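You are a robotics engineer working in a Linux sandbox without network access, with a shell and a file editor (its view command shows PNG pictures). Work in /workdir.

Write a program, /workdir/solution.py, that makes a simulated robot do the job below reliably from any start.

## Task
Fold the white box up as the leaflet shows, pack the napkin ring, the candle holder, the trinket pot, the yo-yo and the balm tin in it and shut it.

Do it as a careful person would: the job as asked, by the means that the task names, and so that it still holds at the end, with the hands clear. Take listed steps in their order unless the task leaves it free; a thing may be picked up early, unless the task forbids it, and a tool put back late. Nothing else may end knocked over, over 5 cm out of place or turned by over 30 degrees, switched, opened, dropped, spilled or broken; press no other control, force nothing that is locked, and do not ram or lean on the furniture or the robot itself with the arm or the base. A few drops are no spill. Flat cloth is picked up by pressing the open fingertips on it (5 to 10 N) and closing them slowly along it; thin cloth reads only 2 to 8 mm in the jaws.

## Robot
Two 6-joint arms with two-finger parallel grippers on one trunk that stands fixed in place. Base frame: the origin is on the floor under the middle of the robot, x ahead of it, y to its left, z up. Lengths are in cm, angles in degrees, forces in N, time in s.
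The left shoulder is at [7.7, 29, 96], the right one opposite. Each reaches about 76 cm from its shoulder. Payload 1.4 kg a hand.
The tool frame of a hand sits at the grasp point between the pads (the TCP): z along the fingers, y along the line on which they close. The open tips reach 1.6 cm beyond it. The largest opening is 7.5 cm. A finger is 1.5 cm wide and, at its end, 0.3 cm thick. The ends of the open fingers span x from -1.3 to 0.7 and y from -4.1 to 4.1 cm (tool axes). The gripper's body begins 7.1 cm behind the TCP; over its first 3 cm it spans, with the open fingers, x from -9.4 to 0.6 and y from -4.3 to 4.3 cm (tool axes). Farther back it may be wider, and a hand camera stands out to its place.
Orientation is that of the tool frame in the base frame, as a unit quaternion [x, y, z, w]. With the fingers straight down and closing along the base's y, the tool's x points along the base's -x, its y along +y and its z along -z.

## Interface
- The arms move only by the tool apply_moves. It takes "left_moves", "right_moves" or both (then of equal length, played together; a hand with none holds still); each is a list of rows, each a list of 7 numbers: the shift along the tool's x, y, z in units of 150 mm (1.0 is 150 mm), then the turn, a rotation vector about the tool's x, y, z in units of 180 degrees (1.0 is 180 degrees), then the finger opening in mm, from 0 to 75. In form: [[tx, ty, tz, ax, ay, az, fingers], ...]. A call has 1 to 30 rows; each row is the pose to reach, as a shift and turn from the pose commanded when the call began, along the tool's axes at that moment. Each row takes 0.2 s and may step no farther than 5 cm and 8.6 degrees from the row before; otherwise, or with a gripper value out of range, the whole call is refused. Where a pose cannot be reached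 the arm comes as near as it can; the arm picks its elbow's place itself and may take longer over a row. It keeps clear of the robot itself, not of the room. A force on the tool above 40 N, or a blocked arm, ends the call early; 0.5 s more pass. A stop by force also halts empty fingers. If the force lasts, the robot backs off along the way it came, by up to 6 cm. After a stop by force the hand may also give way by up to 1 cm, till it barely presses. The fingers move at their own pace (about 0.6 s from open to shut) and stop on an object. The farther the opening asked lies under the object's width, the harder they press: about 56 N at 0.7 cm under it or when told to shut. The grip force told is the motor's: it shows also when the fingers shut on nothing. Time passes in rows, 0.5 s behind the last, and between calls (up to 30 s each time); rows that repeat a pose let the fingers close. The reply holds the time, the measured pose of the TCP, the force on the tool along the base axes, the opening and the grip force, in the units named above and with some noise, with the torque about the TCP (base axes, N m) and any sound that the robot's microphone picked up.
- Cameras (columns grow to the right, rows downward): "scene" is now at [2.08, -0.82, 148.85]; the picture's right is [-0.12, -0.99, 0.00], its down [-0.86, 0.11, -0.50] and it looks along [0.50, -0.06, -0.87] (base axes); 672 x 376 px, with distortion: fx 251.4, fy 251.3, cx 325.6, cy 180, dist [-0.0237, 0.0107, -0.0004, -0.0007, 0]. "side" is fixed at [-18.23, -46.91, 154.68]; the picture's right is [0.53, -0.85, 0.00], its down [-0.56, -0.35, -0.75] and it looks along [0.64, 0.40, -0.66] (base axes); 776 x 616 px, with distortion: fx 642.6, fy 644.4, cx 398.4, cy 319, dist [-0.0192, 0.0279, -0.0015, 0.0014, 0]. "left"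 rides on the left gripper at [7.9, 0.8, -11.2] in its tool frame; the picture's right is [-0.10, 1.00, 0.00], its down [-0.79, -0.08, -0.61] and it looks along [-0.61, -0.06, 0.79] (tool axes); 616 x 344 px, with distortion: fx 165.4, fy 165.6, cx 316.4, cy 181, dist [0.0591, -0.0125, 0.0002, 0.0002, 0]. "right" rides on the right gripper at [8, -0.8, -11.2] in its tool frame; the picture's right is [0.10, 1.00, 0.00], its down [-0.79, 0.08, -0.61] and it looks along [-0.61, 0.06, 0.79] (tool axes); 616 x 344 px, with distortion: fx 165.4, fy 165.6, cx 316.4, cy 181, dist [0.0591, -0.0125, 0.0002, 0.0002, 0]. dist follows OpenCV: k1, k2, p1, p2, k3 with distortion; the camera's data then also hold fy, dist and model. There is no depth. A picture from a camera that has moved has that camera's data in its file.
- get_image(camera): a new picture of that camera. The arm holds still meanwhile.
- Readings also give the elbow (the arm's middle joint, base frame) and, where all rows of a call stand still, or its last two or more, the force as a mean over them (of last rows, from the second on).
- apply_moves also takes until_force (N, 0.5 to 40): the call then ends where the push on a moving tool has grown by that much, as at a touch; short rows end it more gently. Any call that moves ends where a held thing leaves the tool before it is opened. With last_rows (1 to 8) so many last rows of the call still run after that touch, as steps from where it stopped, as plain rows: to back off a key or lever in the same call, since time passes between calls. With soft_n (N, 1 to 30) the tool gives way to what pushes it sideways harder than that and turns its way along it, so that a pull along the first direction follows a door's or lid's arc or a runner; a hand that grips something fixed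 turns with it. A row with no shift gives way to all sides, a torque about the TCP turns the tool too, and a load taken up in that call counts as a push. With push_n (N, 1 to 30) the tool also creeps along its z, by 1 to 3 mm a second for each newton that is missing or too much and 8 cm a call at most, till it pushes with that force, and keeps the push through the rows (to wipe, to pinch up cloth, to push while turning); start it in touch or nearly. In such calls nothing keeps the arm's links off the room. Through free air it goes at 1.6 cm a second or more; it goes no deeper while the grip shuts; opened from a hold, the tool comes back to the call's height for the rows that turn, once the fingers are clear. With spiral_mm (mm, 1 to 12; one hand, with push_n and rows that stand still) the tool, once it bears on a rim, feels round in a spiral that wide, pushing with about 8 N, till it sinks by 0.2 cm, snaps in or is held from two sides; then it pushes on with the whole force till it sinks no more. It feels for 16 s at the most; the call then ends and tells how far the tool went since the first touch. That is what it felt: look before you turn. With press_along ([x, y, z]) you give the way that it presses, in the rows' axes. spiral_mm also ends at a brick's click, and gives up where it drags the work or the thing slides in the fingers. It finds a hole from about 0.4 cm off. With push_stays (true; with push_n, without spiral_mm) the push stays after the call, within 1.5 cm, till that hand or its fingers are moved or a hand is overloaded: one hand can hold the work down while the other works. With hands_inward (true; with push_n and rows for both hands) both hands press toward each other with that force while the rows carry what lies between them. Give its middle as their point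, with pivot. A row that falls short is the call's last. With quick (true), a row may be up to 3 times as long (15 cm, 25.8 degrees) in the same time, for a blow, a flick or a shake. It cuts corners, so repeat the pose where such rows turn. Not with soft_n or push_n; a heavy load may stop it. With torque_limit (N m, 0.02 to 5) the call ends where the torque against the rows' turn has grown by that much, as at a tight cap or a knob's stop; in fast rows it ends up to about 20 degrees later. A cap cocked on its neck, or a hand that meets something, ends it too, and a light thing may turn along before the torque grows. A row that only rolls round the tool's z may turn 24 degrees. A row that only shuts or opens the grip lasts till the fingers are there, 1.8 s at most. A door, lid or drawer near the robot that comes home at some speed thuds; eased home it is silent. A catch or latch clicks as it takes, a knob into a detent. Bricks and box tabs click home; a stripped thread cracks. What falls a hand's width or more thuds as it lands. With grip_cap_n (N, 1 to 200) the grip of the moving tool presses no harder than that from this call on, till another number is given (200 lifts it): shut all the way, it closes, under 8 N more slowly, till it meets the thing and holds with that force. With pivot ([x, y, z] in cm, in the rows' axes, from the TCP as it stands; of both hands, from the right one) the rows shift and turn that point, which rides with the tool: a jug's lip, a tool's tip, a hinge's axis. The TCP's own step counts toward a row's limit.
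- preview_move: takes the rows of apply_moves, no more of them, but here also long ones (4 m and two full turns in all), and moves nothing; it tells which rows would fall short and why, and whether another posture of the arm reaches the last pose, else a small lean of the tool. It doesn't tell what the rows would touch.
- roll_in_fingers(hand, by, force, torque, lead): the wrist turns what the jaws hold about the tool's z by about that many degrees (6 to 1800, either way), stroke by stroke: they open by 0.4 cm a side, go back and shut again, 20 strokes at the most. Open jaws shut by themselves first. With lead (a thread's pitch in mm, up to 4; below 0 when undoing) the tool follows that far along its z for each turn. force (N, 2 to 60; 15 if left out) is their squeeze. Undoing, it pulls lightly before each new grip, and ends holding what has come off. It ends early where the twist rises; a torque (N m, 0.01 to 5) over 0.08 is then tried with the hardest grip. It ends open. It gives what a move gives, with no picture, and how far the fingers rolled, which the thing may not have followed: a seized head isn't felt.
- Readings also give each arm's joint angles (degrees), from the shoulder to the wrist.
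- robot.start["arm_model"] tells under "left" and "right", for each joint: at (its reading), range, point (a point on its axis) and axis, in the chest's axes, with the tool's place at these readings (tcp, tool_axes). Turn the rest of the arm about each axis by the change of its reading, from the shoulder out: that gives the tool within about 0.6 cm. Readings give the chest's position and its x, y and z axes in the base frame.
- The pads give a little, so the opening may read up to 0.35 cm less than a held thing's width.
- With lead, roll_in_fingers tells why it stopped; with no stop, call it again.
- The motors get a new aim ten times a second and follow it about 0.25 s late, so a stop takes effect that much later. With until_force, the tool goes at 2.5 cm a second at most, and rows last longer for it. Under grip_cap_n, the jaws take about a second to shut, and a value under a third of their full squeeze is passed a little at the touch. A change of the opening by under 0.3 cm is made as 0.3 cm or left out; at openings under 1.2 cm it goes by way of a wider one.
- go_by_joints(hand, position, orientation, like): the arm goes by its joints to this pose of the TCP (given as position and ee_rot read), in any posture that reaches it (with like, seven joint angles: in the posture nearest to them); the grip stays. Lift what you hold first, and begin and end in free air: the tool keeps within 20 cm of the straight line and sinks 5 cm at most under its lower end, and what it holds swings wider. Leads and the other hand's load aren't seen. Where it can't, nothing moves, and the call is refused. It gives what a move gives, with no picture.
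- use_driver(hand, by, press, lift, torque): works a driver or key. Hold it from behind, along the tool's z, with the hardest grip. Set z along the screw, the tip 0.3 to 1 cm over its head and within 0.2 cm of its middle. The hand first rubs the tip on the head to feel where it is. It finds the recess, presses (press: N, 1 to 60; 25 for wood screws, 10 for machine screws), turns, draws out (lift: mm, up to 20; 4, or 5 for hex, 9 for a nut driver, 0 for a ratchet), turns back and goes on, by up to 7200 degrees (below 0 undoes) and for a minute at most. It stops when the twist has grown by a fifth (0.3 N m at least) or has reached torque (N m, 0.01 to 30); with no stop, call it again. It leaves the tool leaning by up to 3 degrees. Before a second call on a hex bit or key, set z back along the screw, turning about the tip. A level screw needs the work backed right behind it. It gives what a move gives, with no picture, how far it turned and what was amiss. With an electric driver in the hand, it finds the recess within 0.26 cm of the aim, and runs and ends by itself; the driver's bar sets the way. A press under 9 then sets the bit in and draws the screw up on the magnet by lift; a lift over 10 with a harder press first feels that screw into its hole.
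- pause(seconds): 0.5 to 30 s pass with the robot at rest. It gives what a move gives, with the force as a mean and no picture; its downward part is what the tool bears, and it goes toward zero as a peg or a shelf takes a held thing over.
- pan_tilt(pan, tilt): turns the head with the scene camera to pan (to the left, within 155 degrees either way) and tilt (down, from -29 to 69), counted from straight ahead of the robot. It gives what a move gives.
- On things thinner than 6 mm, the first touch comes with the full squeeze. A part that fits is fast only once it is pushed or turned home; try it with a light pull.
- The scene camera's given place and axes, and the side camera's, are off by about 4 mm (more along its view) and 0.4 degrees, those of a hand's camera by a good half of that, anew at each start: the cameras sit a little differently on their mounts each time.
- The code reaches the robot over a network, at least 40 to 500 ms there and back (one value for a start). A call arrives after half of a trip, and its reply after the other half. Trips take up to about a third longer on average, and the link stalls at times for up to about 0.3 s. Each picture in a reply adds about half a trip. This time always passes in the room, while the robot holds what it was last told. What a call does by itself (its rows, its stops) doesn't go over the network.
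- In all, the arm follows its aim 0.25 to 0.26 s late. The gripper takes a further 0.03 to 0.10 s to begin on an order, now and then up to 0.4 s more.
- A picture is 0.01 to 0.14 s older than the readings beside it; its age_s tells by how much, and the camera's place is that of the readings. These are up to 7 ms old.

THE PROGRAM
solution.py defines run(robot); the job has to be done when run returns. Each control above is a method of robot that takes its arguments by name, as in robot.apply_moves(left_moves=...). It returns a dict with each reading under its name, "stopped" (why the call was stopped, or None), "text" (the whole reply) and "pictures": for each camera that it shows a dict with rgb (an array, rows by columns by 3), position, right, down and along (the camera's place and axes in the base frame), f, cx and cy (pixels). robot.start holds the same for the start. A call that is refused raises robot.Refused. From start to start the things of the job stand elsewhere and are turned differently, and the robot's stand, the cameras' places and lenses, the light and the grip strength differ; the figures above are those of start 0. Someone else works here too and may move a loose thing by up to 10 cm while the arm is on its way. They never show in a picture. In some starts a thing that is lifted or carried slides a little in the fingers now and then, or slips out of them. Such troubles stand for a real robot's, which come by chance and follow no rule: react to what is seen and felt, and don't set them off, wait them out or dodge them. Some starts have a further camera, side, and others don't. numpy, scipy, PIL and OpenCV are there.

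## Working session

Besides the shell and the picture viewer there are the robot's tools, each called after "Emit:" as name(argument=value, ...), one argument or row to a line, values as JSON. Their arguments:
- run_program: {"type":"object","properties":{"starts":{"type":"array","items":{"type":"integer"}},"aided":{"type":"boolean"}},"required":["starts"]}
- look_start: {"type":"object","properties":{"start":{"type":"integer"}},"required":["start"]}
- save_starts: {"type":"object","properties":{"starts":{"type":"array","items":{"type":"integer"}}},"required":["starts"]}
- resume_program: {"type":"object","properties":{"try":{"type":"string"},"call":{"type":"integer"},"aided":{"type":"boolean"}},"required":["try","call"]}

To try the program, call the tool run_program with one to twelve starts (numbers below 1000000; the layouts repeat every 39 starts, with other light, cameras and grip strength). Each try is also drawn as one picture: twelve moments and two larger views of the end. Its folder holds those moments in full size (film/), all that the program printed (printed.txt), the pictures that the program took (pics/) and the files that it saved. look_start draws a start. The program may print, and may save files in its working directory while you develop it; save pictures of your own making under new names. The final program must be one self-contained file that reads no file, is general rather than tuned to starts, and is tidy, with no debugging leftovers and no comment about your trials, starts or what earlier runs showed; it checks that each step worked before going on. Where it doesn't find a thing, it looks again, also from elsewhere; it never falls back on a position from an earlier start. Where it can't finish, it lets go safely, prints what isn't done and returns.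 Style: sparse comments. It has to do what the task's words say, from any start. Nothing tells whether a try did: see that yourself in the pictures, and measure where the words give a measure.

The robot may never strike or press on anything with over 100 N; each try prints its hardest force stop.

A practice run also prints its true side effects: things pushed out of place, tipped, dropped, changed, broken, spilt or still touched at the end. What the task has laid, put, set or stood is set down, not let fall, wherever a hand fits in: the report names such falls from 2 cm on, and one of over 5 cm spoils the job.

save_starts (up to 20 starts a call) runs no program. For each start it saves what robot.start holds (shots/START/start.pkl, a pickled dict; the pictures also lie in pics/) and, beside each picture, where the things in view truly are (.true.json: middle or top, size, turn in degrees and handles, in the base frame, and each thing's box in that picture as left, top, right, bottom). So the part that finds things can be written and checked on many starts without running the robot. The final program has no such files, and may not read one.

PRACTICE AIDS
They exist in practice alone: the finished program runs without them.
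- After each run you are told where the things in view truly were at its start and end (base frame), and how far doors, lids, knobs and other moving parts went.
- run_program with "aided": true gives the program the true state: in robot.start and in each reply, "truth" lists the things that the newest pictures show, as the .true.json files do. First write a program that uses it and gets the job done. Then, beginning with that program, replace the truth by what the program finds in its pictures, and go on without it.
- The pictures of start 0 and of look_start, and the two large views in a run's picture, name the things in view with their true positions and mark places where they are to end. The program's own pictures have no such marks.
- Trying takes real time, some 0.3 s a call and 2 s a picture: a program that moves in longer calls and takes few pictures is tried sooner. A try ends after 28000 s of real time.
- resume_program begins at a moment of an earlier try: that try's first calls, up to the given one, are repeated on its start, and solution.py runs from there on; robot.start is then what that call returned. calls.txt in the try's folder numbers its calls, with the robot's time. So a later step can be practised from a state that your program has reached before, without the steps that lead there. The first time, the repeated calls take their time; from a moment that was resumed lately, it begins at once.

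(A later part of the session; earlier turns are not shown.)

Emit:
run_program(
  starts=[151,132,138,142,135,124,149,118,126,127,130,153],
  aided=true,
)

```text
start 151: the program ran to its end; ended at 1679 s after 961 calls; force stops 0; side effects: gift box is still touched; picture: runs/074_start151/film.png
truly, at the start (base frame, cm): white box middle [44.3, 30.8, 74.1], turned -1.0 degrees; napkin ring middle [28.8, -3.5, 75.0], turned -80.0 degrees; white box inside top [44.3, 30.9, 74.3], turned -1.0 degrees; candle holder middle [41.5, 3.2, 75.0], turned 162.0 degrees; trinket pot middle [43.5, -12.8, 75.1], turned -63.0 degrees; yo-yo middle [54.7, -3.0, 75.1], turned 76.0 degrees; balm tin middle [57.2, 7.7, 74.9], turned 5.0 degrees; white box left front ear middle [33.8, 20.5, 74.1], turned to -0.0 degrees (shut 90.0, open 0.0); white box wall top middle [43.9, 17.4, 74.1], turned to -0.0 degrees (shut 90.0, open 0.0); white box front wall middle [44.0, 20.3, 74.1], turned to -0.0 degrees (shut 90.0, open 0.0); white box inner wall middle [43.9, 14.6, 74.1], turned to -0.0 degrees (shut 90.0, open 0.0); white box left side middle [34.1, 31.0, 74.1], turned to -0.0 degrees (shut 90.0, open 0.0); white box right front ear middle [54.2, 20.0, 74.1], turned to -0.0 degrees (shut 90.0, open 0.0); white box right side middle [54.5, 30.5, 74.1], turned to -0.0 degrees (shut 90.0, open 0.0); white box left back ear middle [34.4, 41.4, 74.1], turned to 0.0 degrees (shut 90.0, open 0.0); white box back wall middle [44.6, 41.2, 74.1], turned to -0.0 degrees (shut 90.0, open 0.0)
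truly, at the end (base frame, cm): white box middle [39.0, 19.6, 74.1], turned 4.0 degrees; napkin ring middle [28.8, -6.4, 75.0], turned -69.0 degrees; white box inside top [38.9, 19.8, 74.3], turned 4.0 degrees; candle holder middle [37.2, -6.5, 75.0], turned 155.0 degrees; trinket pot middle [43.5, -12.8, 75.1], turned -63.0 degrees; yo-yo middle [52.2, -4.8, 75.1], turned 75.0 degrees; balm tin middle [44.9, -5.7, 74.9], turned -15.0 degrees; white box right front ear middle [45.3, 11.5, 77.4], turned to 70.6 degrees (shut 90.0, open 0.0); white box left back ear middle [33.3, 26.9, 77.0], turned to 87.1 degrees (shut 90.0, open 0.0); white box back wall middle [38.2, 30.0, 74.2], turned to 0.1 degrees (shut 90.0, open 0.0); white box right back ear middle [44.1, 27.6, 77.4], turned to 87.9 degrees (shut 90.0, open 0.0); white box right side middle [47.3, 20.2, 76.6], turned to 73.3 degrees (shut 90.0, open 0.0); white box left side middle [31.0, 19.0, 76.7], turned to 83.0 degrees (shut 90.0, open 0.0); white box front wall middle [39.7, 9.1, 74.1], turned to -0.0 degrees (shut 90.0, open 0.0); white box wall top middle [39.9, 6.2, 74.2], turned to 0.7 degrees (shut 90.0, open 0.0); white box left front ear middle [34.3, 10.7, 77.0], turned to 69.8 degrees (shut 90.0, open 0.0)
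truly, parts that move: white box left front ear turns from 90 (shut) to 0 (open) degrees: -0 at the start, -62.3 to 165.8 on the way, 69.8 at the end; white box wall top turns from 90 (shut) to 0 (open) degrees: -0 at the start, -1 to 4.5 on the way, 0.7 at the end; white box front wall turns from 90 (shut) to 0 (open) degrees: -0 at the start, -0.2 to 1 on the way, -0 at the end; white box inner wall turns from 90 (shut) to 0 (open) degrees: -0 at the start, -0 to 64.7 on the way, 28 at the end; white box left side turns from 90 (shut) to 0 (open) degrees: -0 at the start, -0 to 156.2 on the way, 83 at the end; white box right front ear turns from 90 (shut) to 0 (open) degrees: -0 at the start, -71.7 to 106.9 on the way, 70.6 at the end; white box right side turns from 90 (shut) to 0 (open) degrees: -0 at the start, -0 to 159.2 on the way, 73.3 at the end; white box left back ear turns from 90 (shut) to 0 (open) degrees: 0 at the start, -62.3 to 164.6 on the way, 87.1 at the end
CRASH

start 132: the program ran to its end; ended at 1459 s after 911 calls; force stops 0; side effects: none; picture: runs/074_start132/film.png
truly, at the start (base frame, cm): white box middle [37.4, 23.1, 74.1], turned 3.0 degrees; napkin ring middle [21.6, -7.1, 75.0], turned 51.0 degrees; white box inside top [37.3, 23.2, 74.3], turned 3.0 degrees; candle holder middle [20.7, -24.4, 75.0], turned -140.0 degrees; trinket pot middle [50.8, -7.1, 75.1], turned 106.0 degrees; yo-yo middle [32.3, -2.0, 75.1], turned -125.0 degrees; balm tin middle [34.9, -18.6, 74.9], turned -163.0 degrees; white box left front ear middle [27.7, 12.0, 74.1], turned to -0.0 degrees (shut 90.0, open 0.0); white box wall top middle [38.1, 9.7, 74.1], turned to -0.0 degrees (shut 90.0, open 0.0); white box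 inner wall middle [38.2, 6.9, 74.1], turned to -0.0 degrees (shut 90.0, open 0.0); white box front wall middle [37.9, 12.6, 74.1], turned to -0.0 degrees (shut 90.0, open 0.0); white box left side middle [27.2, 22.5, 74.1], turned to -0.0 degrees (shut 90.0, open 0.0); white box right front ear middle [48.1, 13.1, 74.1], turned to -0.0 degrees (shut 90.0, open 0.0); white box right side middle [47.6, 23.6, 74.1], turned to -0.0 degrees (shut 90.0, open 0.0); white box left back ear middle [26.6, 32.9, 74.1], turned to 0.0 degrees (shut 90.0, open 0.0); white box back wall middle [36.8, 33.5, 74.1], turned to -0.0 degrees (shut 90.0, open 0.0)
truly, at the end (base frame, cm): white box middle [37.1, -2.6, 74.1], turned -2.0 degrees; napkin ring middle [33.2, -6.1, 75.3], turned 126.0 degrees; white box inside top [37.1, -2.4, 74.3], turned -2.0 degrees; candle holder middle [40.7, -6.5, 75.3], turned -103.0 degrees; trinket pot middle [36.8, -2.0, 75.4], turned 168.0 degrees; yo-yo middle [33.6, 1.8, 75.4], turned -69.0 degrees; balm tin middle [40.8, 1.8, 75.2], turned -96.0 degrees; white box wall top middle [36.9, -10.2, 79.3], turned to 78.0 degrees (shut 90.0, open 0.0); white box left front ear middle [32.2, -10.0, 76.7], turned to 89.6 degrees (shut 90.0, open 0.0); white box front wall middle [36.9, -10.5, 76.7], turned to 89.6 degrees (shut 90.0, open 0.0); white box inner wall middle [36.9, -9.8, 76.9], turned to 101.1 degrees (shut 90.0, open 0.0); white box lid flap middle [36.9, -9.4, 76.5], turned to 87.6 degrees (shut 90.0, open 0.0); white box right front ear middle [41.7, -10.3, 76.7], turned to 89.6 degrees (shut 90.0, open 0.0)
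truly, parts that move: white box left front ear turns from 90 (shut) to 0 (open) degrees: -0 at the start, -52.9 to 165 on the way, 89.6 at the end; white box wall top turns from 90 (shut) to 0 (open) degrees: -0 at the start, -0.4 to 89.9 on the way, 78 at the end; white box inner wall turns from 90 (shut) to 0 (open) degrees: -0 at the start, -0 to 132.4 on the way, 101.1 at the end; white box front wall turns from 90 (shut) to 0 (open) degrees: -0 at the start, -0.2 to 90.5 on the way, 89.6 at the end; white box left side turns from 90 (shut) to 0 (open) degrees: -0 at the start, -0 to 153.2 on the way, 89 at the end; white box right front ear turns from 90 (shut) to 0 (open) degrees: -0 at the start, -73.6 to 166 on the way, 89.6 at the end; white box right side turns from 90 (shut) to 0 (open) degrees: -0 at the start, -0 to 159.9 on the way, 89.5 at the end; white box left back ear turns from 90 (shut) to 0 (open) degrees: 0 at the start, -52.9 to 164.1 on the way, 89.7 at the end
The box is folded, packed and shut.

start 138: the program ran to its end; ended at 1129 s after 702 calls; force stops 0; side effects: none; picture: runs/074_start138/film.png
truly, at the start (base frame, cm): white box middle [36.3, 14.7, 74.1], turned 39.0 degrees; napkin ring middle [22.3, -16.3, 75.0], turned 156.0 degrees; white box inside top [36.2, 14.8, 74.3], turned 39.0 degrees; candle holder middle [21.5, -6.8, 75.0], turned -133.0 degrees; trinket pot middle [19.8, 3.0, 75.1], turned 133.0 degrees; yo-yo middle [50.1, -10.5, 75.1], turned -111.0 degrees; balm tin middle [34.2, -8.6, 74.9], turned -2.0 degrees; white box left side middle [28.4, 8.2, 74.1], turned to -0.0 degrees (shut 90.0, open 0.0); white box left front ear middle [35.0, 0.1, 74.1], turned to -0.0 degrees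 (shut 90.0, open 0.0); white box left back ear middle [21.8, 16.3, 74.1], turned to 0.0 degrees (shut 90.0, open 0.0); white box inner wall middle [46.5, 2.1, 74.1], turned to -0.0 degrees (shut 90.0, open 0.0); white box back wall middle [29.6, 22.8, 74.1], turned to -0.0 degrees (shut 90.0, open 0.0); white box wall top middle [44.7, 4.3, 74.1], turned to -0.0 degrees (shut 90.0, open 0.0); white box front wall middle [42.9, 6.6, 74.1], turned to -0.0 degrees (shut 90.0, open 0.0); white box left lid wing middle [16.0, 24.9, 74.1], turned to 0.0 degrees (shut 90.0, open 0.0); white box right side middle [44.2, 21.1, 74.1], turned to -0.0 degrees (shut 90.0, open 0.0)
truly, at the end (base frame, cm): white box middle [38.9, -2.2, 74.1], turned -1.0 degrees; napkin ring middle [35.1, -5.7, 75.3], turned 169.0 degrees; white box inside top [38.9, -2.0, 74.3], turned -1.0 degrees; candle holder middle [42.7, -5.6, 75.3], turned -102.0 degrees; trinket pot middle [38.3, -1.4, 75.4], turned -160.0 degrees; yo-yo middle [35.4, 2.5, 75.4], turned -52.0 degrees; balm tin middle [42.3, 2.8, 75.2], turned 48.0 degrees; white box wall top middle [38.7, -9.8, 79.3], turned to 86.5 degrees (shut 90.0, open 0.0); white box left front ear middle [34.0, -9.7, 76.7], turned to 89.6 degrees (shut 90.0, open 0.0); white box front wall middle [38.7, -10.1, 76.7], turned to 89.4 degrees (shut 90.0, open 0.0); white box inner wall middle [38.7, -9.4, 76.8], turned to 92.7 degrees (shut 90.0, open 0.0); white box lid flap middle [38.8, -8.9, 77.0], turned to 86.8 degrees (shut 90.0, open 0.0)
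truly, parts that move: white box left side turns from 90 (shut) to 0 (open) degrees: -0 at the start, -0 to 158.7 on the way, 89.2 at the end; white box left front ear turns from 90 (shut) to 0 (open) degrees: -0 at the start, -70.2 to 163.6 on the way, 89.6 at the end; white box left back ear turns from 90 (shut) to 0 (open) degrees: 0 at the start, -70.2 to 164.6 on the way, 89.5 at the end; white box inner wall turns from 90 (shut) to 0 (open) degrees: -0 at the start, -0 to 127.4 on the way, 92.7 at the end; white box back wall turns from 90 (shut) to 0 (open) degrees: -0 at the start, -0.2 to 90.5 on the way, 87.5 at the end; white box wall top turns from 90 (shut) to 0 (open) degrees: -0 at the start, -0.5 to 92.1 on the way, 86.5 at the end; white box front wall turns from 90 (shut) to 0 (open) degrees: -0 at the start, -0.2 to 90.5 on the way, 89.4 at the end; white box left lid wing turns from 90 (shut) to 0 (open) degrees: 0 at the start, 0 to 172 on the way, 92.5 at the end
The box is folded, packed and shut.

start 142: the program ran to its end; ended at 1147 s after 695 calls; force stops 0; side effects: none; picture: runs/074_start142/film.png
truly, at the start (base frame, cm): white box middle [40.9, 19.5, 74.1], turned 10.0 degrees; napkin ring middle [60.4, -11.8, 75.0], turned 2.0 degrees; white box inside top [40.8, 19.7, 74.3], turned 10.0 degrees; candle holder middle [30.0, -29.4, 75.0], turned -161.0 degrees; trinket pot middle [28.5, -7.1, 75.1], turned 124.0 degrees; yo-yo middle [44.4, -4.1, 75.1], turned -13.0 degrees; balm tin middle [51.3, -14.9, 74.9], turned 49.0 degrees; white box left front ear middle [32.5, 7.5, 74.1], turned to -0.0 degrees (shut 90.0, open 0.0); white box left side middle [30.8, 17.9, 74.1], turned to -0.0 degrees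 (shut 90.0, open 0.0); white box front wall middle [42.6, 9.2, 74.1], turned to -0.0 degrees (shut 90.0, open 0.0); white box inner wall middle [43.5, 3.6, 74.1], turned to -0.0 degrees (shut 90.0, open 0.0); white box wall top middle [43.1, 6.4, 74.1], turned to -0.0 degrees (shut 90.0, open 0.0); white box left back ear middle [29.1, 28.1, 74.1], turned to 0.0 degrees (shut 90.0, open 0.0); white box back wall middle [39.1, 29.9, 74.1], turned to -0.0 degrees (shut 90.0, open 0.0); white box right front ear middle [52.7, 10.9, 74.1], turned to -0.0 degrees (shut 90.0, open 0.0); white box right side middle [50.9, 21.2, 74.1], turned to -0.0 degrees (shut 90.0, open 0.0)
truly, at the end (base frame, cm): white box middle [39.0, -1.0, 74.1], turned -1.0 degrees; napkin ring middle [35.1, -4.3, 75.3], turned 67.0 degrees; white box inside top [39.0, -0.9, 74.3], turned -1.0 degrees; candle holder middle [42.6, -4.7, 75.3], turned -122.0 degrees; trinket pot middle [39.2, 0.5, 75.4], turned 167.0 degrees; yo-yo middle [35.7, 3.8, 75.4], turned 33.0 degrees; balm tin middle [42.7, 3.9, 75.2], turned 120.0 degrees; new sleeve middle [34.0, 80.0, 77.0], turned -90.0 degrees; white box wall top middle [38.8, -8.6, 79.3], turned to 78.2 degrees (shut 90.0, open 0.0); white box left front ear middle [34.1, -8.5, 76.7], turned to 89.6 degrees (shut 90.0, open 0.0); white box front wall middle [38.8, -9.0, 76.7], turned to 89.7 degrees (shut 90.0, open 0.0)
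truly, parts that move: white box left front ear turns from 90 (shut) to 0 (open) degrees: -0 at the start, -59.8 to 163.2 on the way, 89.6 at the end; white box left side turns from 90 (shut) to 0 (open) degrees: -0 at the start, -0 to 155.3 on the way, 88.7 at the end; white box front wall turns from 90 (shut) to 0 (open) degrees: -0 at the start, -0.3 to 90.5 on the way, 89.7 at the end; white box inner wall turns from 90 (shut) to 0 (open) degrees: -0 at the start, -0 to 128.7 on the way, 102 at the end; white box wall top turns from 90 (shut) to 0 (open) degrees: -0 at the start, -0.3 to 81.9 on the way, 78.2 at the end; white box left back ear turns from 90 (shut) to 0 (open) degrees: 0 at the start, -59.7 to 164.5 on the way, 89.6 at the end; white box back wall turns from 90 (shut) to 0 (open) degrees: -0 at the start, -0.2 to 90.5 on the way, 89.5 at the end; white box right front ear turns from 90 (shut) to 0 (open) degrees: -0 at the start, -72.7 to 166.8 on the way, 89.6 at the end
The box is folded, packed and shut.

start 135: the program ran to its end; ended at 1267 s after 721 calls; force stops 0; side effects: none; picture: runs/074_start135/film.png
truly, at the start (base frame, cm): white box middle [43.2, 14.3, 74.1], turned 0.0 degrees; napkin ring middle [43.9, -11.1, 75.0], turned 19.0 degrees; white box inside top [43.2, 14.5, 74.3], turned 0.0 degrees; candle holder middle [39.9, -19.8, 75.0], turned 83.0 degrees; trinket pot middle [32.2, -21.1, 75.1], turned 50.0 degrees; yo-yo middle [50.5, -20.5, 75.1], turned 174.0 degrees; balm tin middle [53.4, -11.1, 74.9], turned 50.0 degrees; white box left front ear middle [32.9, 3.9, 74.1], turned to -0.0 degrees (shut 90.0, open 0.0); white box left side middle [33.0, 14.4, 74.1], turned to -0.0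 degrees (shut 90.0, open 0.0); white box inner wall middle [43.1, -1.9, 74.1], turned to -0.0 degrees (shut 90.0, open 0.0); white box front wall middle [43.1, 3.8, 74.1], turned to -0.0 degrees (shut 90.0, open 0.0); white box wall top middle [43.1, 1.0, 74.1], turned to -0.0 degrees (shut 90.0, open 0.0); white box left back ear middle [33.0, 24.8, 74.1], turned to 0.0 degrees (shut 90.0, open 0.0); white box right front ear middle [53.3, 3.8, 74.1], turned to -0.0 degrees (shut 90.0, open 0.0); white box back wall middle [43.2, 24.8, 74.1], turned to -0.0 degrees (shut 90.0, open 0.0); white box right side middle [53.4, 14.3, 74.1], turned to -0.0 degrees (shut 90.0, open 0.0)
truly, at the end (base frame, cm): white box middle [39.3, -1.8, 74.1], turned -2.0 degrees; napkin ring middle [35.3, -5.2, 75.3], turned 78.0 degrees; white box inside top [39.3, -1.7, 74.3], turned -2.0 degrees; candle holder middle [42.9, -5.4, 75.3], turned 155.0 degrees; trinket pot middle [39.4, -0.5, 75.4], turned 90.0 degrees; yo-yo middle [36.0, 3.0, 75.4], turned -112.0 degrees; balm tin middle [43.0, 2.8, 75.2], turned 119.0 degrees; white box wall top middle [39.1, -9.4, 79.3], turned to 83.5 degrees (shut 90.0, open 0.0); white box left front ear middle [34.4, -9.3, 76.7], turned to 89.6 degrees (shut 90.0, open 0.0); white box front wall middle [39.1, -9.8, 76.7], turned to 89.5 degrees (shut 90.0, open 0.0); white box inner wall middle [39.1, -9.1, 76.8], turned to 95.6 degrees (shut 90.0, open 0.0)
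truly, parts that move: white box left front ear turns from 90 (shut) to 0 (open) degrees: -0 at the start, -68.5 to 165.8 on the way, 89.6 at the end; white box left side turns from 90 (shut) to 0 (open) degrees: -0 at the start, -0 to 158.2 on the way, 88.9 at the end; white box inner wall turns from 90 (shut) to 0 (open) degrees: -0 at the start, -0 to 126.4 on the way, 95.6 at the end; white box front wall turns from 90 (shut) to 0 (open) degrees: -0 at the start, -0.2 to 90.5 on the way, 89.5 at the end; white box wall top turns from 90 (shut) to 0 (open) degrees: -0 at the start, -0.6 to 89.7 on the way, 83.5 at the end; white box left back ear turns from 90 (shut) to 0 (open) degrees: 0 at the start, -68.4 to 166.5 on the way, 89.7 at the end; white box right front ear turns from 90 (shut) to 0 (open) degrees: -0 at the start, -77.9 to 165.6 on the way, 89.6 at the end; white box back wall turns from 90 (shut) to 0 (open) degrees: -0 at the start, -0.6 to 90.5 on the way, 90.1 at the end
The box is folded, packed and shut.

start 124: the program ran to its end; ended at 1289 s after 659 calls; force stops 0; side effects: none; picture: runs/074_start124/film.png
truly, at the start (base frame, cm): white box middle [41.5, 28.0, 74.1], turned 7.0 degrees; napkin ring middle [66.0, -5.6, 75.0], turned -172.0 degrees; white box inside top [41.4, 28.2, 74.3], turned 7.0 degrees; candle holder middle [55.2, -9.5, 75.0], turned -174.0 degrees; trinket pot middle [41.6, 1.4, 75.1], turned -16.0 degrees; yo-yo middle [35.3, -10.6, 75.1], turned 103.0 degrees; balm tin middle [43.6, -6.9, 74.9], turned -142.0 degrees; white box left side middle [31.3, 26.8, 74.1], turned to -0.0 degrees (shut 90.0, open 0.0); white box left front ear middle [32.6, 16.4, 74.1], turned to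 -0.0 degrees (shut 90.0, open 0.0); white box front wall middle [42.7, 17.6, 74.1], turned to -0.0 degrees (shut 90.0, open 0.0); white box left back ear middle [30.1, 37.1, 74.1], turned to 0.0 degrees (shut 90.0, open 0.0); white box wall top middle [43.1, 14.8, 74.1], turned to -0.0 degrees (shut 90.0, open 0.0); white box inner wall middle [43.4, 11.9, 74.1], turned to -0.0 degrees (shut 90.0, open 0.0); white box back wall middle [40.2, 38.4, 74.1], turned to -0.0 degrees (shut 90.0, open 0.0); white box right side middle [51.6, 29.3, 74.1], turned to -0.0 degrees (shut 90.0, open 0.0); white box right front ear middle [52.9, 18.9, 74.1], turned to -0.0 degrees (shut 90.0, open 0.0)
truly, at the end (base frame, cm): white box middle [39.0, -2.1, 74.1], turned -1.0 degrees; napkin ring middle [35.2, -5.5, 75.3], turned -114.0 degrees; white box inside top [39.0, -1.9, 74.3], turned -1.0 degrees; candle holder middle [42.7, -5.8, 75.3], turned -98.0 degrees; trinket pot middle [38.9, -0.3, 75.4], turned 32.0 degrees; yo-yo middle [35.4, 2.9, 75.4], turned 158.0 degrees; balm tin middle [42.7, 2.4, 75.2], turned -86.0 degrees; white box wall top middle [38.8, -9.7, 79.3], turned to 85.7 degrees (shut 90.0, open 0.0); white box left front ear middle [34.1, -9.5, 76.7], turned to 89.6 degrees (shut 90.0, open 0.0); white box front wall middle [38.8, -10.0, 76.7], turned to 89.4 degrees (shut 90.0, open 0.0); white box inner wall middle [38.8, -9.3, 76.8], turned to 93.5 degrees (shut 90.0, open 0.0)
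truly, parts that move: white box left side turns from 90 (shut) to 0 (open) degrees: -0 at the start, -0 to 157.9 on the way, 89.1 at the end; white box left front ear turns from 90 (shut) to 0 (open) degrees: -0 at the start, -67.6 to 165.4 on the way, 89.6 at the end; white box front wall turns from 90 (shut) to 0 (open) degrees: -0 at the start, -0.3 to 90.5 on the way, 89.4 at the end; white box left back ear turns from 90 (shut) to 0 (open) degrees: 0 at the start, -67.6 to 164.1 on the way, 89.5 at the end; white box wall top turns from 90 (shut) to 0 (open) degrees: -0 at the start, -0.9 to 91 on the way, 85.7 at the end; white box inner wall turns from 90 (shut) to 0 (open) degrees: -0 at the start, -0 to 132.4 on the way, 93.5 at the end; white box back wall turns from 90 (shut) to 0 (open) degrees: -0 at the start, -1.4 to 90.5 on the way, 87.5 at the end; white box right side turns from 90 (shut) to 0 (open) degrees: -0 at the start, -0 to 159.6 on the way, 89.6 at the end
The box is folded, packed and shut.

start 149: the program ran to its end; ended at 1218 s after 664 calls; force stops 0; side effects: none; picture: runs/074_start149/film.png
truly, at the start (base frame, cm): white box middle [36.2, 30.1, 74.1], turned 7.0 degrees; napkin ring middle [25.4, 0.5, 75.0], turned -27.0 degrees; white box inside top [36.1, 30.2, 74.3], turned 7.0 degrees; candle holder middle [33.5, -13.9, 75.0], turned 135.0 degrees; trinket pot middle [46.0, 0.7, 75.1], turned -174.0 degrees; yo-yo middle [59.0, -5.1, 75.1], turned 38.0 degrees; balm tin middle [34.3, -3.0, 74.9], turned -41.0 degrees; white box front wall middle [37.3, 19.6, 74.1], turned to -0.0 degrees (shut 90.0, open 0.0); white box wall top middle [37.7, 16.8, 74.1], turned to -0.0 degrees (shut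 90.0, open 0.0); white box left front ear middle [27.2, 18.5, 74.1], turned to -0.0 degrees (shut 90.0, open 0.0); white box inner wall middle [38.0, 13.9, 74.1], turned to -0.0 degrees (shut 90.0, open 0.0); white box left side middle [26.0, 28.9, 74.1], turned to -0.0 degrees (shut 90.0, open 0.0); white box right front ear middle [47.5, 20.8, 74.1], turned to -0.0 degrees (shut 90.0, open 0.0); white box right side middle [46.3, 31.2, 74.1], turned to -0.0 degrees (shut 90.0, open 0.0); white box back wall middle [35.0, 40.5, 74.1], turned to -0.0 degrees (shut 90.0, open 0.0); white box left back ear middle [24.8, 39.3, 74.1], turned to 0.0 degrees (shut 90.0, open 0.0)
truly, at the end (base frame, cm): white box middle [38.8, -2.3, 74.1], turned -1.0 degrees; napkin ring middle [35.0, -5.9, 75.3], turned -8.0 degrees; white box inside top [38.8, -2.2, 74.3], turned -1.0 degrees; candle holder middle [42.5, -5.8, 75.3], turned -169.0 degrees; trinket pot middle [38.5, -1.7, 75.4], turned -124.0 degrees; yo-yo middle [35.5, 2.4, 75.4], turned 94.0 degrees; balm tin middle [42.5, 2.2, 75.2], turned 1.0 degrees; leaflet middle [64.9, 40.5, 87.3], turned -78.0 degrees; white box wall top middle [38.7, -9.9, 79.3], turned to 83.2 degrees (shut 90.0, open 0.0); white box left front ear middle [34.0, -9.9, 76.7], turned to 89.6 degrees (shut 90.0, open 0.0); white box front wall middle [38.7, -10.3, 76.7], turned to 89.5 degrees (shut 90.0, open 0.0); white box inner wall middle [38.7, -9.6, 76.8], turned to 95.9 degrees (shut 90.0, open 0.0); white box lid flap middle [38.7, -9.1, 77.0], turned to 86.8 degrees (shut 90.0, open 0.0)
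truly, parts that move: white box front wall turns from 90 (shut) to 0 (open) degrees: -0 at the start, -0.2 to 90.5 on the way, 89.5 at the end; white box wall top turns from 90 (shut) to 0 (open) degrees: -0 at the start, -0.4 to 88.3 on the way, 83.2 at the end; white box left front ear turns from 90 (shut) to 0 (open) degrees: -0 at the start, -62.7 to 163.4 on the way, 89.6 at the end; white box inner wall turns from 90 (shut) to 0 (open) degrees: -0 at the start, -0 to 126.6 on the way, 95.9 at the end; white box left side turns from 90 (shut) to 0 (open) degrees: -0 at the start, -0 to 156.7 on the way, 88.9 at the end; white box right front ear turns from 90 (shut) to 0 (open) degrees: -0 at the start, -60.3 to 166.2 on the way, 89.6 at the end; white box right side turns from 90 (shut) to 0 (open) degrees: -0 at the start, -0 to 155.9 on the way, 89 at the end; white box back wall turns from 90 (shut) to 0 (open) degrees: -0 at the start, -0.2 to 90.5 on the way, 87.7 at the end
The box is folded, packed and shut.

start 118: the program ran to its end; ended at 1357 s after 735 calls; force stops 3, the hardest at 40 N; side effects: none; picture: runs/074_start118/film.png
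truly, at the start (base frame, cm): white box middle [35.0, 13.1, 74.1], turned 16.0 degrees; napkin ring middle [24.3, -11.2, 75.0], turned -112.0 degrees; white box inside top [35.0, 13.3, 74.3], turned 16.0 degrees; candle holder middle [30.1, -27.7, 75.0], turned -33.0 degrees; trinket pot middle [44.1, -30.1, 75.1], turned 48.0 degrees; yo-yo middle [48.0, -16.0, 75.1], turned -29.0 degrees; balm tin middle [33.4, -14.1, 74.9], turned 20.0 degrees; white box front wall middle [37.9, 3.0, 74.1], turned to -0.0 degrees (shut 90.0, open 0.0); white box left side middle [25.2, 10.3, 74.1], turned to -0.0 degrees (shut 90.0, open 0.0); white box left front ear middle [28.1, 0.2, 74.1], turned to -0.0 degrees (shut 90.0, open 0.0); white box wall top middle [38.7, 0.2, 74.1], turned to -0.0 degrees (shut 90.0, open 0.0); white box inner wall middle [39.5, -2.5, 74.1], turned to -0.0 degrees (shut 90.0, open 0.0); white box right side middle [44.9, 15.9, 74.1], turned to -0.0 degrees (shut 90.0, open 0.0); white box right front ear middle [47.7, 5.8, 74.1], turned to -0.0 degrees (shut 90.0, open 0.0); white box back wall middle [32.1, 23.2, 74.1], turned to -0.0 degrees (shut 90.0, open 0.0); white box left back ear middle [22.4, 20.3, 74.1], turned to 0.0 degrees (shut 90.0, open 0.0)
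truly, at the end (base frame, cm): white box middle [38.7, -1.8, 74.1], turned 1.0 degrees; napkin ring middle [34.9, -5.3, 75.3], turned -71.0 degrees; white box inside top [38.7, -1.6, 74.3], turned 1.0 degrees; candle holder middle [42.4, -5.1, 75.3], turned 5.0 degrees; trinket pot middle [38.2, -0.5, 75.4], turned 139.0 degrees; yo-yo middle [35.1, 3.1, 75.4], turned 35.0 degrees; balm tin middle [42.2, 2.9, 75.2], turned 51.0 degrees; new sleeve middle [34.0, 80.0, 77.0], turned -90.0 degrees; white box wall top middle [38.7, -9.4, 79.3], turned to 85.6 degrees (shut 90.0, open 0.0); white box left front ear middle [34.0, -9.5, 76.7], turned to 89.6 degrees (shut 90.0, open 0.0); white box front wall middle [38.8, -9.7, 76.7], turned to 89.4 degrees (shut 90.0, open 0.0); white box inner wall middle [38.7, -9.0, 76.8], turned to 93.6 degrees (shut 90.0, open 0.0)
truly, parts that move: white box front wall turns from 90 (shut) to 0 (open) degrees: -0 at the start, -0.6 to 90.5 on the way, 89.4 at the end; white box left side turns from 90 (shut) to 0 (open) degrees: -0 at the start, -0 to 159.9 on the way, 89.2 at the end; white box left front ear turns from 90 (shut) to 0 (open) degrees: -0 at the start, -73.9 to 164.3 on the way, 89.6 at the end; white box wall top turns from 90 (shut) to 0 (open) degrees: -0 at the start, -1.5 to 91.2 on the way, 85.6 at the end; white box inner wall turns from 90 (shut) to 0 (open) degrees: -0 at the start, -0 to 132.7 on the way, 93.6 at the end; white box right side turns from 90 (shut) to 0 (open) degrees: -0 at the start, -0 to 158.5 on the way, 89.2 at the end; white box right front ear turns from 90 (shut) to 0 (open) degrees: -0 at the start, -69.6 to 165.8 on the way, 89.6 at the end; white box back wall turns from 90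 (shut) to 0 (open) degrees: -0 at the start, -0.2 to 90.5 on the way, 87.6 at the end
The box is folded, packed and shut.

start 126: the program ran to its end; ended at 1102 s after 689 calls; force stops 0; side effects: none; picture: runs/074_start126/film.png
truly, at the start (base frame, cm): white box middle [40.1, 24.6, 74.1], turned -8.0 degrees; napkin ring middle [24.3, -12.4, 75.0], turned -149.0 degrees; white box inside top [40.1, 24.8, 74.3], turned -8.0 degrees; candle holder middle [41.1, 0.3, 75.0], turned -108.0 degrees; trinket pot middle [35.6, -12.3, 75.1], turned -150.0 degrees; yo-yo middle [27.7, 3.0, 75.1], turned 120.0 degrees; balm tin middle [45.0, -10.8, 74.9], turned 46.0 degrees; white box left side middle [30.0, 26.0, 74.1], turned to -0.0 degrees (shut 90.0, open 0.0); white box left front ear middle [28.5, 15.6, 74.1], turned to -0.0 degrees (shut 90.0, open 0.0); white box front wall middle [38.6, 14.2, 74.1], turned to -0.0 degrees (shut 90.0, open 0.0); white box wall top middle [38.2, 11.4, 74.1], turned to -0.0 degrees (shut 90.0, open 0.0); white box inner wall middle [37.8, 8.5, 74.1], turned to -0.0 degrees (shut 90.0, open 0.0); white box left back ear middle [31.5, 36.3, 74.1], turned to 0.0 degrees (shut 90.0, open 0.0); white box back wall middle [41.6, 35.0, 74.1], turned to -0.0 degrees (shut 90.0, open 0.0); white box right side middle [50.2, 23.1, 74.1], turned to -0.0 degrees (shut 90.0, open 0.0); white box right front ear middle [48.7, 12.8, 74.1], turned to -0.0 degrees (shut 90.0, open 0.0)
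truly, at the end (base frame, cm): white box middle [38.9, -1.5, 74.1], turned -2.0 degrees; napkin ring middle [35.0, -5.4, 75.3], turned -152.0 degrees; white box inside top [38.9, -1.4, 74.3], turned -2.0 degrees; candle holder middle [43.1, -5.3, 75.3], turned -64.0 degrees; trinket pot middle [38.5, -1.4, 75.4], turned -92.0 degrees; yo-yo middle [35.5, 3.0, 75.4], turned 131.0 degrees; balm tin middle [43.0, 3.0, 75.2], turned 105.0 degrees; white box wall top middle [38.7, -9.1, 79.3], turned to 84.1 degrees (shut 90.0, open 0.0); white box left front ear middle [34.0, -9.0, 76.7], turned to 89.6 degrees (shut 90.0, open 0.0); white box front wall middle [38.7, -9.5, 76.7], turned to 89.5 degrees (shut 90.0, open 0.0); white box inner wall middle [38.7, -8.8, 76.8], turned to 95.0 degrees (shut 90.0, open 0.0)
truly, parts that move: white box left side turns from 90 (shut) to 0 (open) degrees: -0 at the start, -0 to 159.4 on the way, 89 at the end; white box left front ear turns from 90 (shut) to 0 (open) degrees: -0 at the start, -72.1 to 165.7 on the way, 89.6 at the end; white box front wall turns from 90 (shut) to 0 (open) degrees: -0 at the start, -0.3 to 90.5 on the way, 89.5 at the end; white box wall top turns from 90 (shut) to 0 (open) degrees: -0 at the start, -1.1 to 89.6 on the way, 84.1 at the end; white box inner wall turns from 90 (shut) to 0 (open) degrees: -0 at the start, -0 to 126.5 on the way, 95 at the end; white box left back ear turns from 90 (shut) to 0 (open) degrees: 0 at the start, -72.1 to 163.6 on the way, 89.5 at the end; white box back wall turns from 90 (shut) to 0 (open) degrees: -0 at the start, -0.2 to 90.5 on the way, 88 at the end; white box right side turns from 90 (shut) to 0 (open) degrees: -0 at the start, -0 to 159.1 on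 the way, 89.6 at the end
The box is folded, packed and shut.

start 127: the program ran to its end; ended at 1306 s after 734 calls; force stops 0; side effects: none; picture: runs/074_start127/film.png
truly, at the start (base frame, cm): white box middle [46.2, 25.7, 74.1], turned 13.0 degrees; napkin ring middle [45.8, -4.9, 75.0], turned 6.0 degrees; white box inside top [46.2, 25.9, 74.3], turned 13.0 degrees; candle holder middle [33.1, -6.5, 75.0], turned -108.0 degrees; trinket pot middle [45.7, -13.3, 75.1], turned 33.0 degrees; yo-yo middle [59.7, 0.7, 75.1], turned -124.0 degrees; balm tin middle [54.9, -11.8, 74.9], turned 48.0 degrees; white box left side middle [36.3, 23.4, 74.1], turned to -0.0 degrees (shut 90.0, open 0.0); white box left front ear middle [38.7, 13.2, 74.1], turned to -0.0 degrees (shut 90.0, open 0.0); white box left back ear middle [33.9, 33.6, 74.1], turned to 0.0 degrees (shut 90.0, open 0.0); white box front wall middle [48.6, 15.5, 74.1], turned to -0.0 degrees (shut 90.0, open 0.0); white box wall top middle [49.3, 12.7, 74.1], turned to -0.0 degrees (shut 90.0, open 0.0); white box inner wall middle [50.0, 10.0, 74.1], turned to -0.0 degrees (shut 90.0, open 0.0); white box back wall middle [43.8, 35.9, 74.1], turned to -0.0 degrees (shut 90.0, open 0.0); white box left lid wing middle [32.6, 43.8, 74.1], turned to 0.0 degrees (shut 90.0, open 0.0); white box right side middle [56.2, 28.1, 74.1], turned to -0.0 degrees (shut 90.0, open 0.0)
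truly, at the end (base frame, cm): white box middle [39.3, -2.0, 74.1], turned -2.0 degrees; napkin ring middle [35.2, -5.5, 75.3], turned 36.0 degrees; white box inside top [39.3, -1.9, 74.3], turned -2.0 degrees; candle holder middle [43.0, -5.5, 75.3], turned -63.0 degrees; trinket pot middle [39.9, -0.5, 75.4], turned 99.0 degrees; yo-yo middle [36.2, 2.8, 75.4], turned -72.0 degrees; balm tin middle [43.3, 2.7, 75.2], turned 131.0 degrees; white box wall top middle [39.1, -9.6, 79.3], turned to 85.1 degrees (shut 90.0, open 0.0); white box left front ear middle [34.3, -9.5, 76.7], turned to 89.6 degrees (shut 90.0, open 0.0); white box front wall middle [39.1, -10.0, 76.7], turned to 89.5 degrees (shut 90.0, open 0.0); white box inner wall middle [39.1, -9.3, 76.8], turned to 94.1 degrees (shut 90.0, open 0.0); white box lid flap middle [39.1, -8.8, 76.8], turned to 86.5 degrees (shut 90.0, open 0.0)
truly, parts that move: white box left side turns from 90 (shut) to 0 (open) degrees: -0 at the start, -0 to 155 on the way, 89.1 at the end; white box left front ear turns from 90 (shut) to 0 (open) degrees: -0 at the start, -58.9 to 163.8 on the way, 89.6 at the end; white box left back ear turns from 90 (shut) to 0 (open) degrees: 0 at the start, -58.9 to 164 on the way, 89.5 at the end; white box front wall turns from 90 (shut) to 0 (open) degrees: -0 at the start, -0.3 to 90.5 on the way, 89.5 at the end; white box wall top turns from 90 (shut) to 0 (open) degrees: -0 at the start, -0.5 to 89.9 on the way, 85.1 at the end; white box inner wall turns from 90 (shut) to 0 (open) degrees: -0 at the start, -0 to 126.2 on the way, 94.1 at the end; white box back wall turns from 90 (shut) to 0 (open) degrees: -0 at the start, -0.2 to 90.5 on the way, 88 at the end; white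 box left lid wing turns from 90 (shut) to 0 (open) degrees: 0 at the start, 0 to 172 on the way, 93 at the end
The box is folded, packed and shut.

start 130: the program ran to its end; ended at 1132 s after 706 calls; force stops 0; side effects: none; picture: runs/074_start130/film.png
truly, at the start (base frame, cm): white box middle [38.9, 32.3, 74.1], turned 13.0 degrees; napkin ring middle [60.7, 4.5, 75.0], turned -154.0 degrees; white box inside top [38.9, 32.5, 74.3], turned 13.0 degrees; candle holder middle [62.7, -11.9, 75.0], turned 85.0 degrees; trinket pot middle [30.2, -10.4, 75.1], turned -15.0 degrees; yo-yo middle [43.7, 2.7, 75.1], turned 1.0 degrees; balm tin middle [42.3, -18.4, 74.9], turned 19.0 degrees; white box left side middle [28.9, 29.9, 74.1], turned to -0.0 degrees (shut 90.0, open 0.0); white box left front ear middle [31.4, 19.7, 74.1], turned to -0.0 degrees (shut 90.0, open 0.0); white box front wall middle [41.3, 22.1, 74.1], turned to -0.0 degrees (shut 90.0, open 0.0); white box wall top middle [42.0, 19.3, 74.1], turned to -0.0 degrees (shut 90.0, open 0.0); white box inner wall middle [42.6, 16.5, 74.1], turned to -0.0 degrees (shut 90.0, open 0.0); white box left back ear middle [26.6, 40.1, 74.1], turned to 0.0 degrees (shut 90.0, open 0.0); white box back wall middle [36.5, 42.5, 74.1], turned to -0.0 degrees (shut 90.0, open 0.0); white box right side middle [48.8, 34.7, 74.1], turned to -0.0 degrees (shut 90.0, open 0.0); white box right front ear middle [51.2, 24.4, 74.1], turned to -0.0 degrees (shut 90.0, open 0.0)
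truly, at the end (base frame, cm): white box middle [38.9, -2.4, 74.1], turned 0.0 degrees; napkin ring middle [35.4, -5.9, 75.3], turned -112.0 degrees; white box inside top [38.9, -2.3, 74.3], turned 0.0 degrees; candle holder middle [42.9, -5.7, 75.3], turned 155.0 degrees; trinket pot middle [38.9, -1.6, 75.4], turned 21.0 degrees; yo-yo middle [35.4, 2.2, 75.4], turned 46.0 degrees; balm tin middle [43.0, 2.3, 75.2], turned 89.0 degrees; white box wall top middle [38.9, -10.0, 79.3], turned to 84.1 degrees (shut 90.0, open 0.0); white box left front ear middle [34.1, -10.0, 76.7], turned to 89.6 degrees (shut 90.0, open 0.0); white box front wall middle [38.9, -10.4, 76.7], turned to 89.5 degrees (shut 90.0, open 0.0); white box inner wall middle [38.9, -9.7, 76.8], turned to 95.1 degrees (shut 90.0, open 0.0); white box lid flap middle [38.9, -9.2, 77.1], turned to 87.1 degrees (shut 90.0, open 0.0)
truly, parts that move: white box left side turns from 90 (shut) to 0 (open) degrees: -0 at the start, -0 to 157.4 on the way, 89.1 at the end; white box left front ear turns from 90 (shut) to 0 (open) degrees: -0 at the start, -66.7 to 165.7 on the way, 89.6 at the end; white box front wall turns from 90 (shut) to 0 (open) degrees: -0 at the start, -0.4 to 90.5 on the way, 89.5 at the end; white box wall top turns from 90 (shut) to 0 (open) degrees: -0 at the start, -0.8 to 89.5 on the way, 84.1 at the end; white box inner wall turns from 90 (shut) to 0 (open) degrees: -0 at the start, -0 to 126.6 on the way, 95.1 at the end; white box left back ear turns from 90 (shut) to 0 (open) degrees: 0 at the start, -66.6 to 164.1 on the way, 89.5 at the end; white box back wall turns from 90 (shut) to 0 (open) degrees: -0 at the start, -0.2 to 90.5 on the way, 87.5 at the end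; white box right side turns from 90 (shut) to 0 (open) degrees: -0 at the start, -0 to 159 on the way, 89.1 at the end
The box is folded, packed and shut.

start 153: the program ran to its end; ended at 1311 s after 685 calls; force stops 1, the hardest at 40 N; side effects: none; picture: runs/074_start153/film.png
truly, at the start (base frame, cm): white box middle [39.5, 23.9, 74.1], turned 10.0 degrees; napkin ring middle [22.1, -7.5, 75.0], turned -122.0 degrees; white box inside top [39.4, 24.0, 74.3], turned 10.0 degrees; candle holder middle [41.7, -16.4, 75.0], turned -67.0 degrees; trinket pot middle [32.5, -6.2, 75.1], turned -87.0 degrees; yo-yo middle [26.6, -20.5, 75.1], turned 114.0 degrees; balm tin middle [24.2, -0.2, 74.9], turned 173.0 degrees; white box left front ear middle [31.2, 11.8, 74.1], turned to -0.0 degrees (shut 90.0, open 0.0); white box wall top middle [41.7, 10.7, 74.1], turned to -0.0 degrees (shut 90.0, open 0.0); white box front wall middle [41.2, 13.5, 74.1], turned to -0.0 degrees (shut 90.0, open 0.0); white box inner wall middle [42.2, 7.9, 74.1], turned to -0.0 degrees (shut 90.0, open 0.0); white box left side middle [29.4, 22.1, 74.1], turned to -0.0 degrees (shut 90.0, open 0.0); white box right front ear middle [51.3, 15.2, 74.1], turned to -0.0 degrees (shut 90.0, open 0.0); white box left back ear middle [27.7, 32.4, 74.1], turned to 0.0 degrees (shut 90.0, open 0.0); white box right side middle [49.5, 25.6, 74.1], turned to -0.0 degrees (shut 90.0, open 0.0); white box back wall middle [37.7, 34.2, 74.1], turned to -0.0 degrees (shut 90.0, open 0.0)
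truly, at the end (base frame, cm): white box middle [38.9, -2.2, 74.1], turned -1.0 degrees; napkin ring middle [35.2, -5.8, 75.3], turned 6.0 degrees; white box inside top [38.9, -2.0, 74.3], turned -1.0 degrees; candle holder middle [42.6, -6.0, 75.3], turned -6.0 degrees; trinket pot middle [38.9, -1.1, 75.4], turned -69.0 degrees; yo-yo middle [35.4, 2.5, 75.4], turned 109.0 degrees; balm tin middle [42.6, 2.5, 75.2], turned 112.0 degrees; white box wall top middle [38.7, -9.8, 79.3], turned to 85.3 degrees (shut 90.0, open 0.0); white box left front ear middle [33.9, -9.7, 76.7], turned to 89.6 degrees (shut 90.0, open 0.0); white box front wall middle [38.7, -10.1, 76.7], turned to 89.4 degrees (shut 90.0, open 0.0); white box inner wall middle [38.7, -9.4, 76.8], turned to 93.9 degrees (shut 90.0, open 0.0); white box lid flap middle [38.7, -9.0, 76.8], turned to 86.1 degrees (shut 90.0, open 0.0)
truly, parts that move: white box left front ear turns from 90 (shut) to 0 (open) degrees: -0 at the start, -73.4 to 165.9 on the way, 89.6 at the end; white box wall top turns from 90 (shut) to 0 (open) degrees: -0 at the start, -0.6 to 90.6 on the way, 85.3 at the end; white box front wall turns from 90 (shut) to 0 (open) degrees: -0 at the start, -0.3 to 90.5 on the way, 89.4 at the end; white box inner wall turns from 90 (shut) to 0 (open) degrees: -0 at the start, -0 to 127.7 on the way, 93.9 at the end; white box left side turns from 90 (shut) to 0 (open) degrees: -0 at the start, -0 to 159.7 on the way, 89.1 at the end; white box right front ear turns from 90 (shut) to 0 (open) degrees: -0 at the start, -70.2 to 165.8 on the way, 89.6 at the end; white box left back ear turns from 90 (shut) to 0 (open) degrees: 0 at the start, -73.4 to 164.2 on the way, 89.5 at the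 end; white box right side turns from 90 (shut) to 0 (open) degrees: -0 at the start, -0 to 158.7 on the way, 89.2 at the end
The box is folded, packed and shut.
```

```bash
cd /workdir; for s in 151 132 138 142 135 124 149 118 126 127 130 153; do echo "--- $s"; grep -n "FAILED\|!!" runs/074_start$s/log.txt | cut -c1-170; done; grep "==" runs/074_start151/log.txt | tail -52 | cut -c1-60 | paste - - -
```

```text
--- 151
202:  !! left hand out of reach, approached as far as the arm can row 2 (row 2: the arm would meet the other arm; short by 0.5 cm and 1.0 degrees)
203:  FAILED Blocked('left hand out of reach, approached as far as the arm can')
349:  !! stopped in row 8 (right hand): the arm was blocked; the commanded pose is now the measured one
350:  FAILED Blocked('stopped in row 8 (right hand): the arm was blocked; the commanded pose is now the measured one')
351:  !! stopped in row 4 (right hand): the arm was blocked; the commanded pose is now the measured one
374:  !! stopped in row 8 (right hand): the arm was blocked; the commanded pose is now the measured one
375:  FAILED Blocked('stopped in row 8 (right hand): the arm was blocked; the commanded pose is now the measured one')
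376:  !! stopped in row 4 (right hand): the arm was blocked; the commanded pose is now the measured one
444:  !! stopped in row 8 (right hand): the arm was blocked; the commanded pose is now the measured one
445:  FAILED Blocked('stopped in row 8 (right hand): the arm was blocked; the commanded pose is now the measured one')
446:  !! stopped in row 4 (right hand): the arm was blocked; the commanded pose is now the measured one
502:  !! stopped in row 8 (right hand): the arm was blocked; the commanded pose is now the measured one
503:  FAILED Blocked('stopped in row 8 (right hand): the arm was blocked; the commanded pose is now the measured one')
504:  !! stopped in row 4 (right hand): the arm was blocked; the commanded pose is now the measured one
572:  !! stopped in row 8 (right hand): the arm was blocked; the commanded pose is now the measured one
573:  FAILED Blocked('stopped in row 8 (right hand): the arm was blocked; the commanded pose is now the measured one')
574:  !! stopped in row 3 (right hand): the arm was blocked; the commanded pose is now the measured one
586:  !! stopped in row 8 (right hand): the arm was blocked; the commanded pose is now the measured one
587:  FAILED Blocked('stopped in row 8 (right hand): the arm was blocked; the commanded pose is now the measured one')
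--- 132
54:  FAILED Moved('the yo-yo has moved')
178:  !! left hand out of reach, approached as far as the arm can row 5 (row 5: the arm would meet the other arm; short by 1.4 cm and 1.0 degrees)
179:  FAILED Blocked('left hand out of reach, approached as far as the arm can')
180:  !! right hand out of reach, approached as far as the arm can row 1 (row 1: the arm would meet the other arm; short by 2.0 cm and 4.0 degrees)
355:  !! stopped in row 4 (right hand): the held thing left the tool; the commanded pose is now the measured one
357:  !! stopped in row 6 (right hand): the held thing left the tool; the commanded pose is now the measured one
452:  !! right hand out of reach, approached as far as the arm can row 1 (row 1: the arm would meet the robot's body; short by 0.8 cm and 0.0 degrees)
453:  FAILED Blocked('right hand out of reach, approached as far as the arm can')
506:  !! right hand out of reach, approached as far as the arm can row 1 (row 1: the arm would meet the robot's body; short by 0.5 cm and 1.0 degrees)
507:  FAILED Blocked('right hand out of reach, approached as far as the arm can')
--- 138
293:  !! stopped in row 4 (right hand): the held thing left the tool; the commanded pose is now the measured one
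--- 142
278:  !! stopped in row 6 (right hand): the held thing left the tool; the commanded pose is now the measured one
279:  !! stopped in row 4 (right hand): the held thing left the tool; the commanded pose is now the measured one
281:  !! stopped in row 7 (right hand): the held thing left the tool; the commanded pose is now the measured one
--- 135
287:  !! stopped in row 6 (right hand): the held thing left the tool; the commanded pose is now the measured one
--- 124
260:  !! stopped in row 3 (right hand): the held thing left the tool; the commanded pose is now the measured one
--- 149
47:  FAILED Moved('the napkin ring is not in the fingers')
268:  !! stopped in row 1 (right hand): the held thing left the tool; the commanded pose is now the measured one
--- 118
145:  !! stopped in row 3 (left hand): the force on the tool passed its limit at 40 N (the readings are from after the stop); the commanded pose is now the measured one
146:  FAILED Blocked('stopped in row 3 (left hand): the force on the tool passed its limit at 40 N (the readings are from after the stop); the commanded pose is now the m
150:  !! stopped in row 3 (left hand): the force on the tool passed its limit at 40 N (the readings are from after the stop); the commanded pose is now the measured one
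151:  FAILED Blocked('stopped in row 3 (left hand): the force on the tool passed its limit at 40 N (the readings are from after the stop); the commanded pose is now the m
160:  !! stopped in row 5 (left hand): the force on the tool passed its limit at 40 N (the readings are from after the stop); the commanded pose is now the measured one
161:  FAILED Blocked('stopped in row 5 (left hand): the force on the tool passed its limit at 40 N (the readings are from after the stop); the commanded pose is now the m
288:  !! stopped in row 4 (right hand): the held thing left the tool; the commanded pose is now the measured one
--- 126
272:  !! stopped in row 13 (right hand): the held thing left the tool; the commanded pose is now the measured one
--- 127
47:  FAILED Moved('the napkin ring is not in the fingers')
166:  !! stopped in row 6 (left hand): the held thing left the tool; the commanded pose is now the measured one
311:  !! stopped in row 1 (right hand): the held thing left the tool; the commanded pose is now the measured one
--- 130
291:  !! stopped in row 6 (right hand): the held thing left the tool; the commanded pose is now the measured one
--- 153
47:  FAILED Moved('the trinket pot is not in the fingers')
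143:  !! stopped in row 3 (left hand): the force on the tool passed its limit at 40 N (the readings are from after the stop); the commanded pose is now the measured one
144:  FAILED Blocked('stopped in row 3 (left hand): the force on the tool passed its limit at 40 N (the readings are from after the stop); the commanded pose is now the m
275:  !! stopped in row 12 (right hand): the held thing left the tool; the commanded pose is now the measured one
277:  !! stopped in row 5 (right hand): the held thing left the tool; the commanded pose is now the measured one
== drag 39.0 20.0 #87 t=162 real=191	== steady right 6.5 -12.2 #102 t=187 real=224	== learn right #142 t=244 real=299
== learn left #156 t=274 real=331	== pry inner #176 t=312 real=378	== pry side R #197 t=355 real=432
== pry side L #209 t=379 real=461	== steady right 4.0 -2.0 #233 t=424 real=512	== sweep side L #238 t=435 real=527
== steady right -3.0 -2.5 #261 t=473 real=572	== sweep side R #268 t=482 real=582	== drag 39.0 20.0 #296 t=528 real=640
== steady right -3.0 -3.7 #311 t=554 real=666	== sweep side R #316 t=564 real=675	== steady right 0 -5.5 #336 t=595 real=712
== ear back ear L #343 t=604 real=719	== ear back ear R #355 t=628 real=747	== steady left 0 3.7 #369 t=654 real=778
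== ear front ear L #374 t=661 real=785	== ear front ear R #386 t=684 real=809	== drag 39.0 20.0 #398 t=706 real=841
== steady right -6.5 -12.2 #421 t=746 real=895	== drag 39.0 20.0 #463 t=808 real=968	== steady right -6.5 -12.2 #480 t=833 real=998
== steady left 0 3.7 #506 t=877 real=1044	== ear front ear R #513 t=889 real=1053	== ear front ear R #526 t=912 real=1079
== steady left 0 3.7 #547 t=955 real=1124	== ear front ear R #552 t=965 real=1133	== ear front ear R #566 t=988 real=1161
== steady left 0 3.7 #587 t=1030 real=1208	== ear front ear R #592 t=1040 real=1217	== drag 39.0 20.0 #605 t=1060 real=1248
== steady right -6.5 -12.2 #628 t=1100 real=1302	== steady left 0 3.7 #671 t=1168 real=1382	== ear front ear R #678 t=1180 real=1392
== ear front ear R #690 t=1202 real=1419	== steady left 0 3.7 #711 t=1245 real=1466	== ear front ear R #716 t=1254 real=1475
== drag 39.0 20.0 #729 t=1275 real=1503	== steady right -6.5 -12.2 #761 t=1328 real=1568	== steady left 0 3.7 #799 t=1389 real=1636
== ear front ear R #806 t=1401 real=1647	== steady left 0 3.7 #826 t=1443 real=1692	== ear front ear R #831 t=1452 real=1699
== ear front ear R #845 t=1476 real=1729	== drag 39.0 20.0 #857 t=1494 real=1755	== steady right -6.5 -12.2 #880 t=1535 real=1803
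== steady left 0 3.7 #923 t=1603 real=1872	== ear front ear R #930 t=1615 real=1882	== steady left 0 3.7 #949 t=1654 real=1919
== ear front ear R #954 t=1664 real=1927		
```

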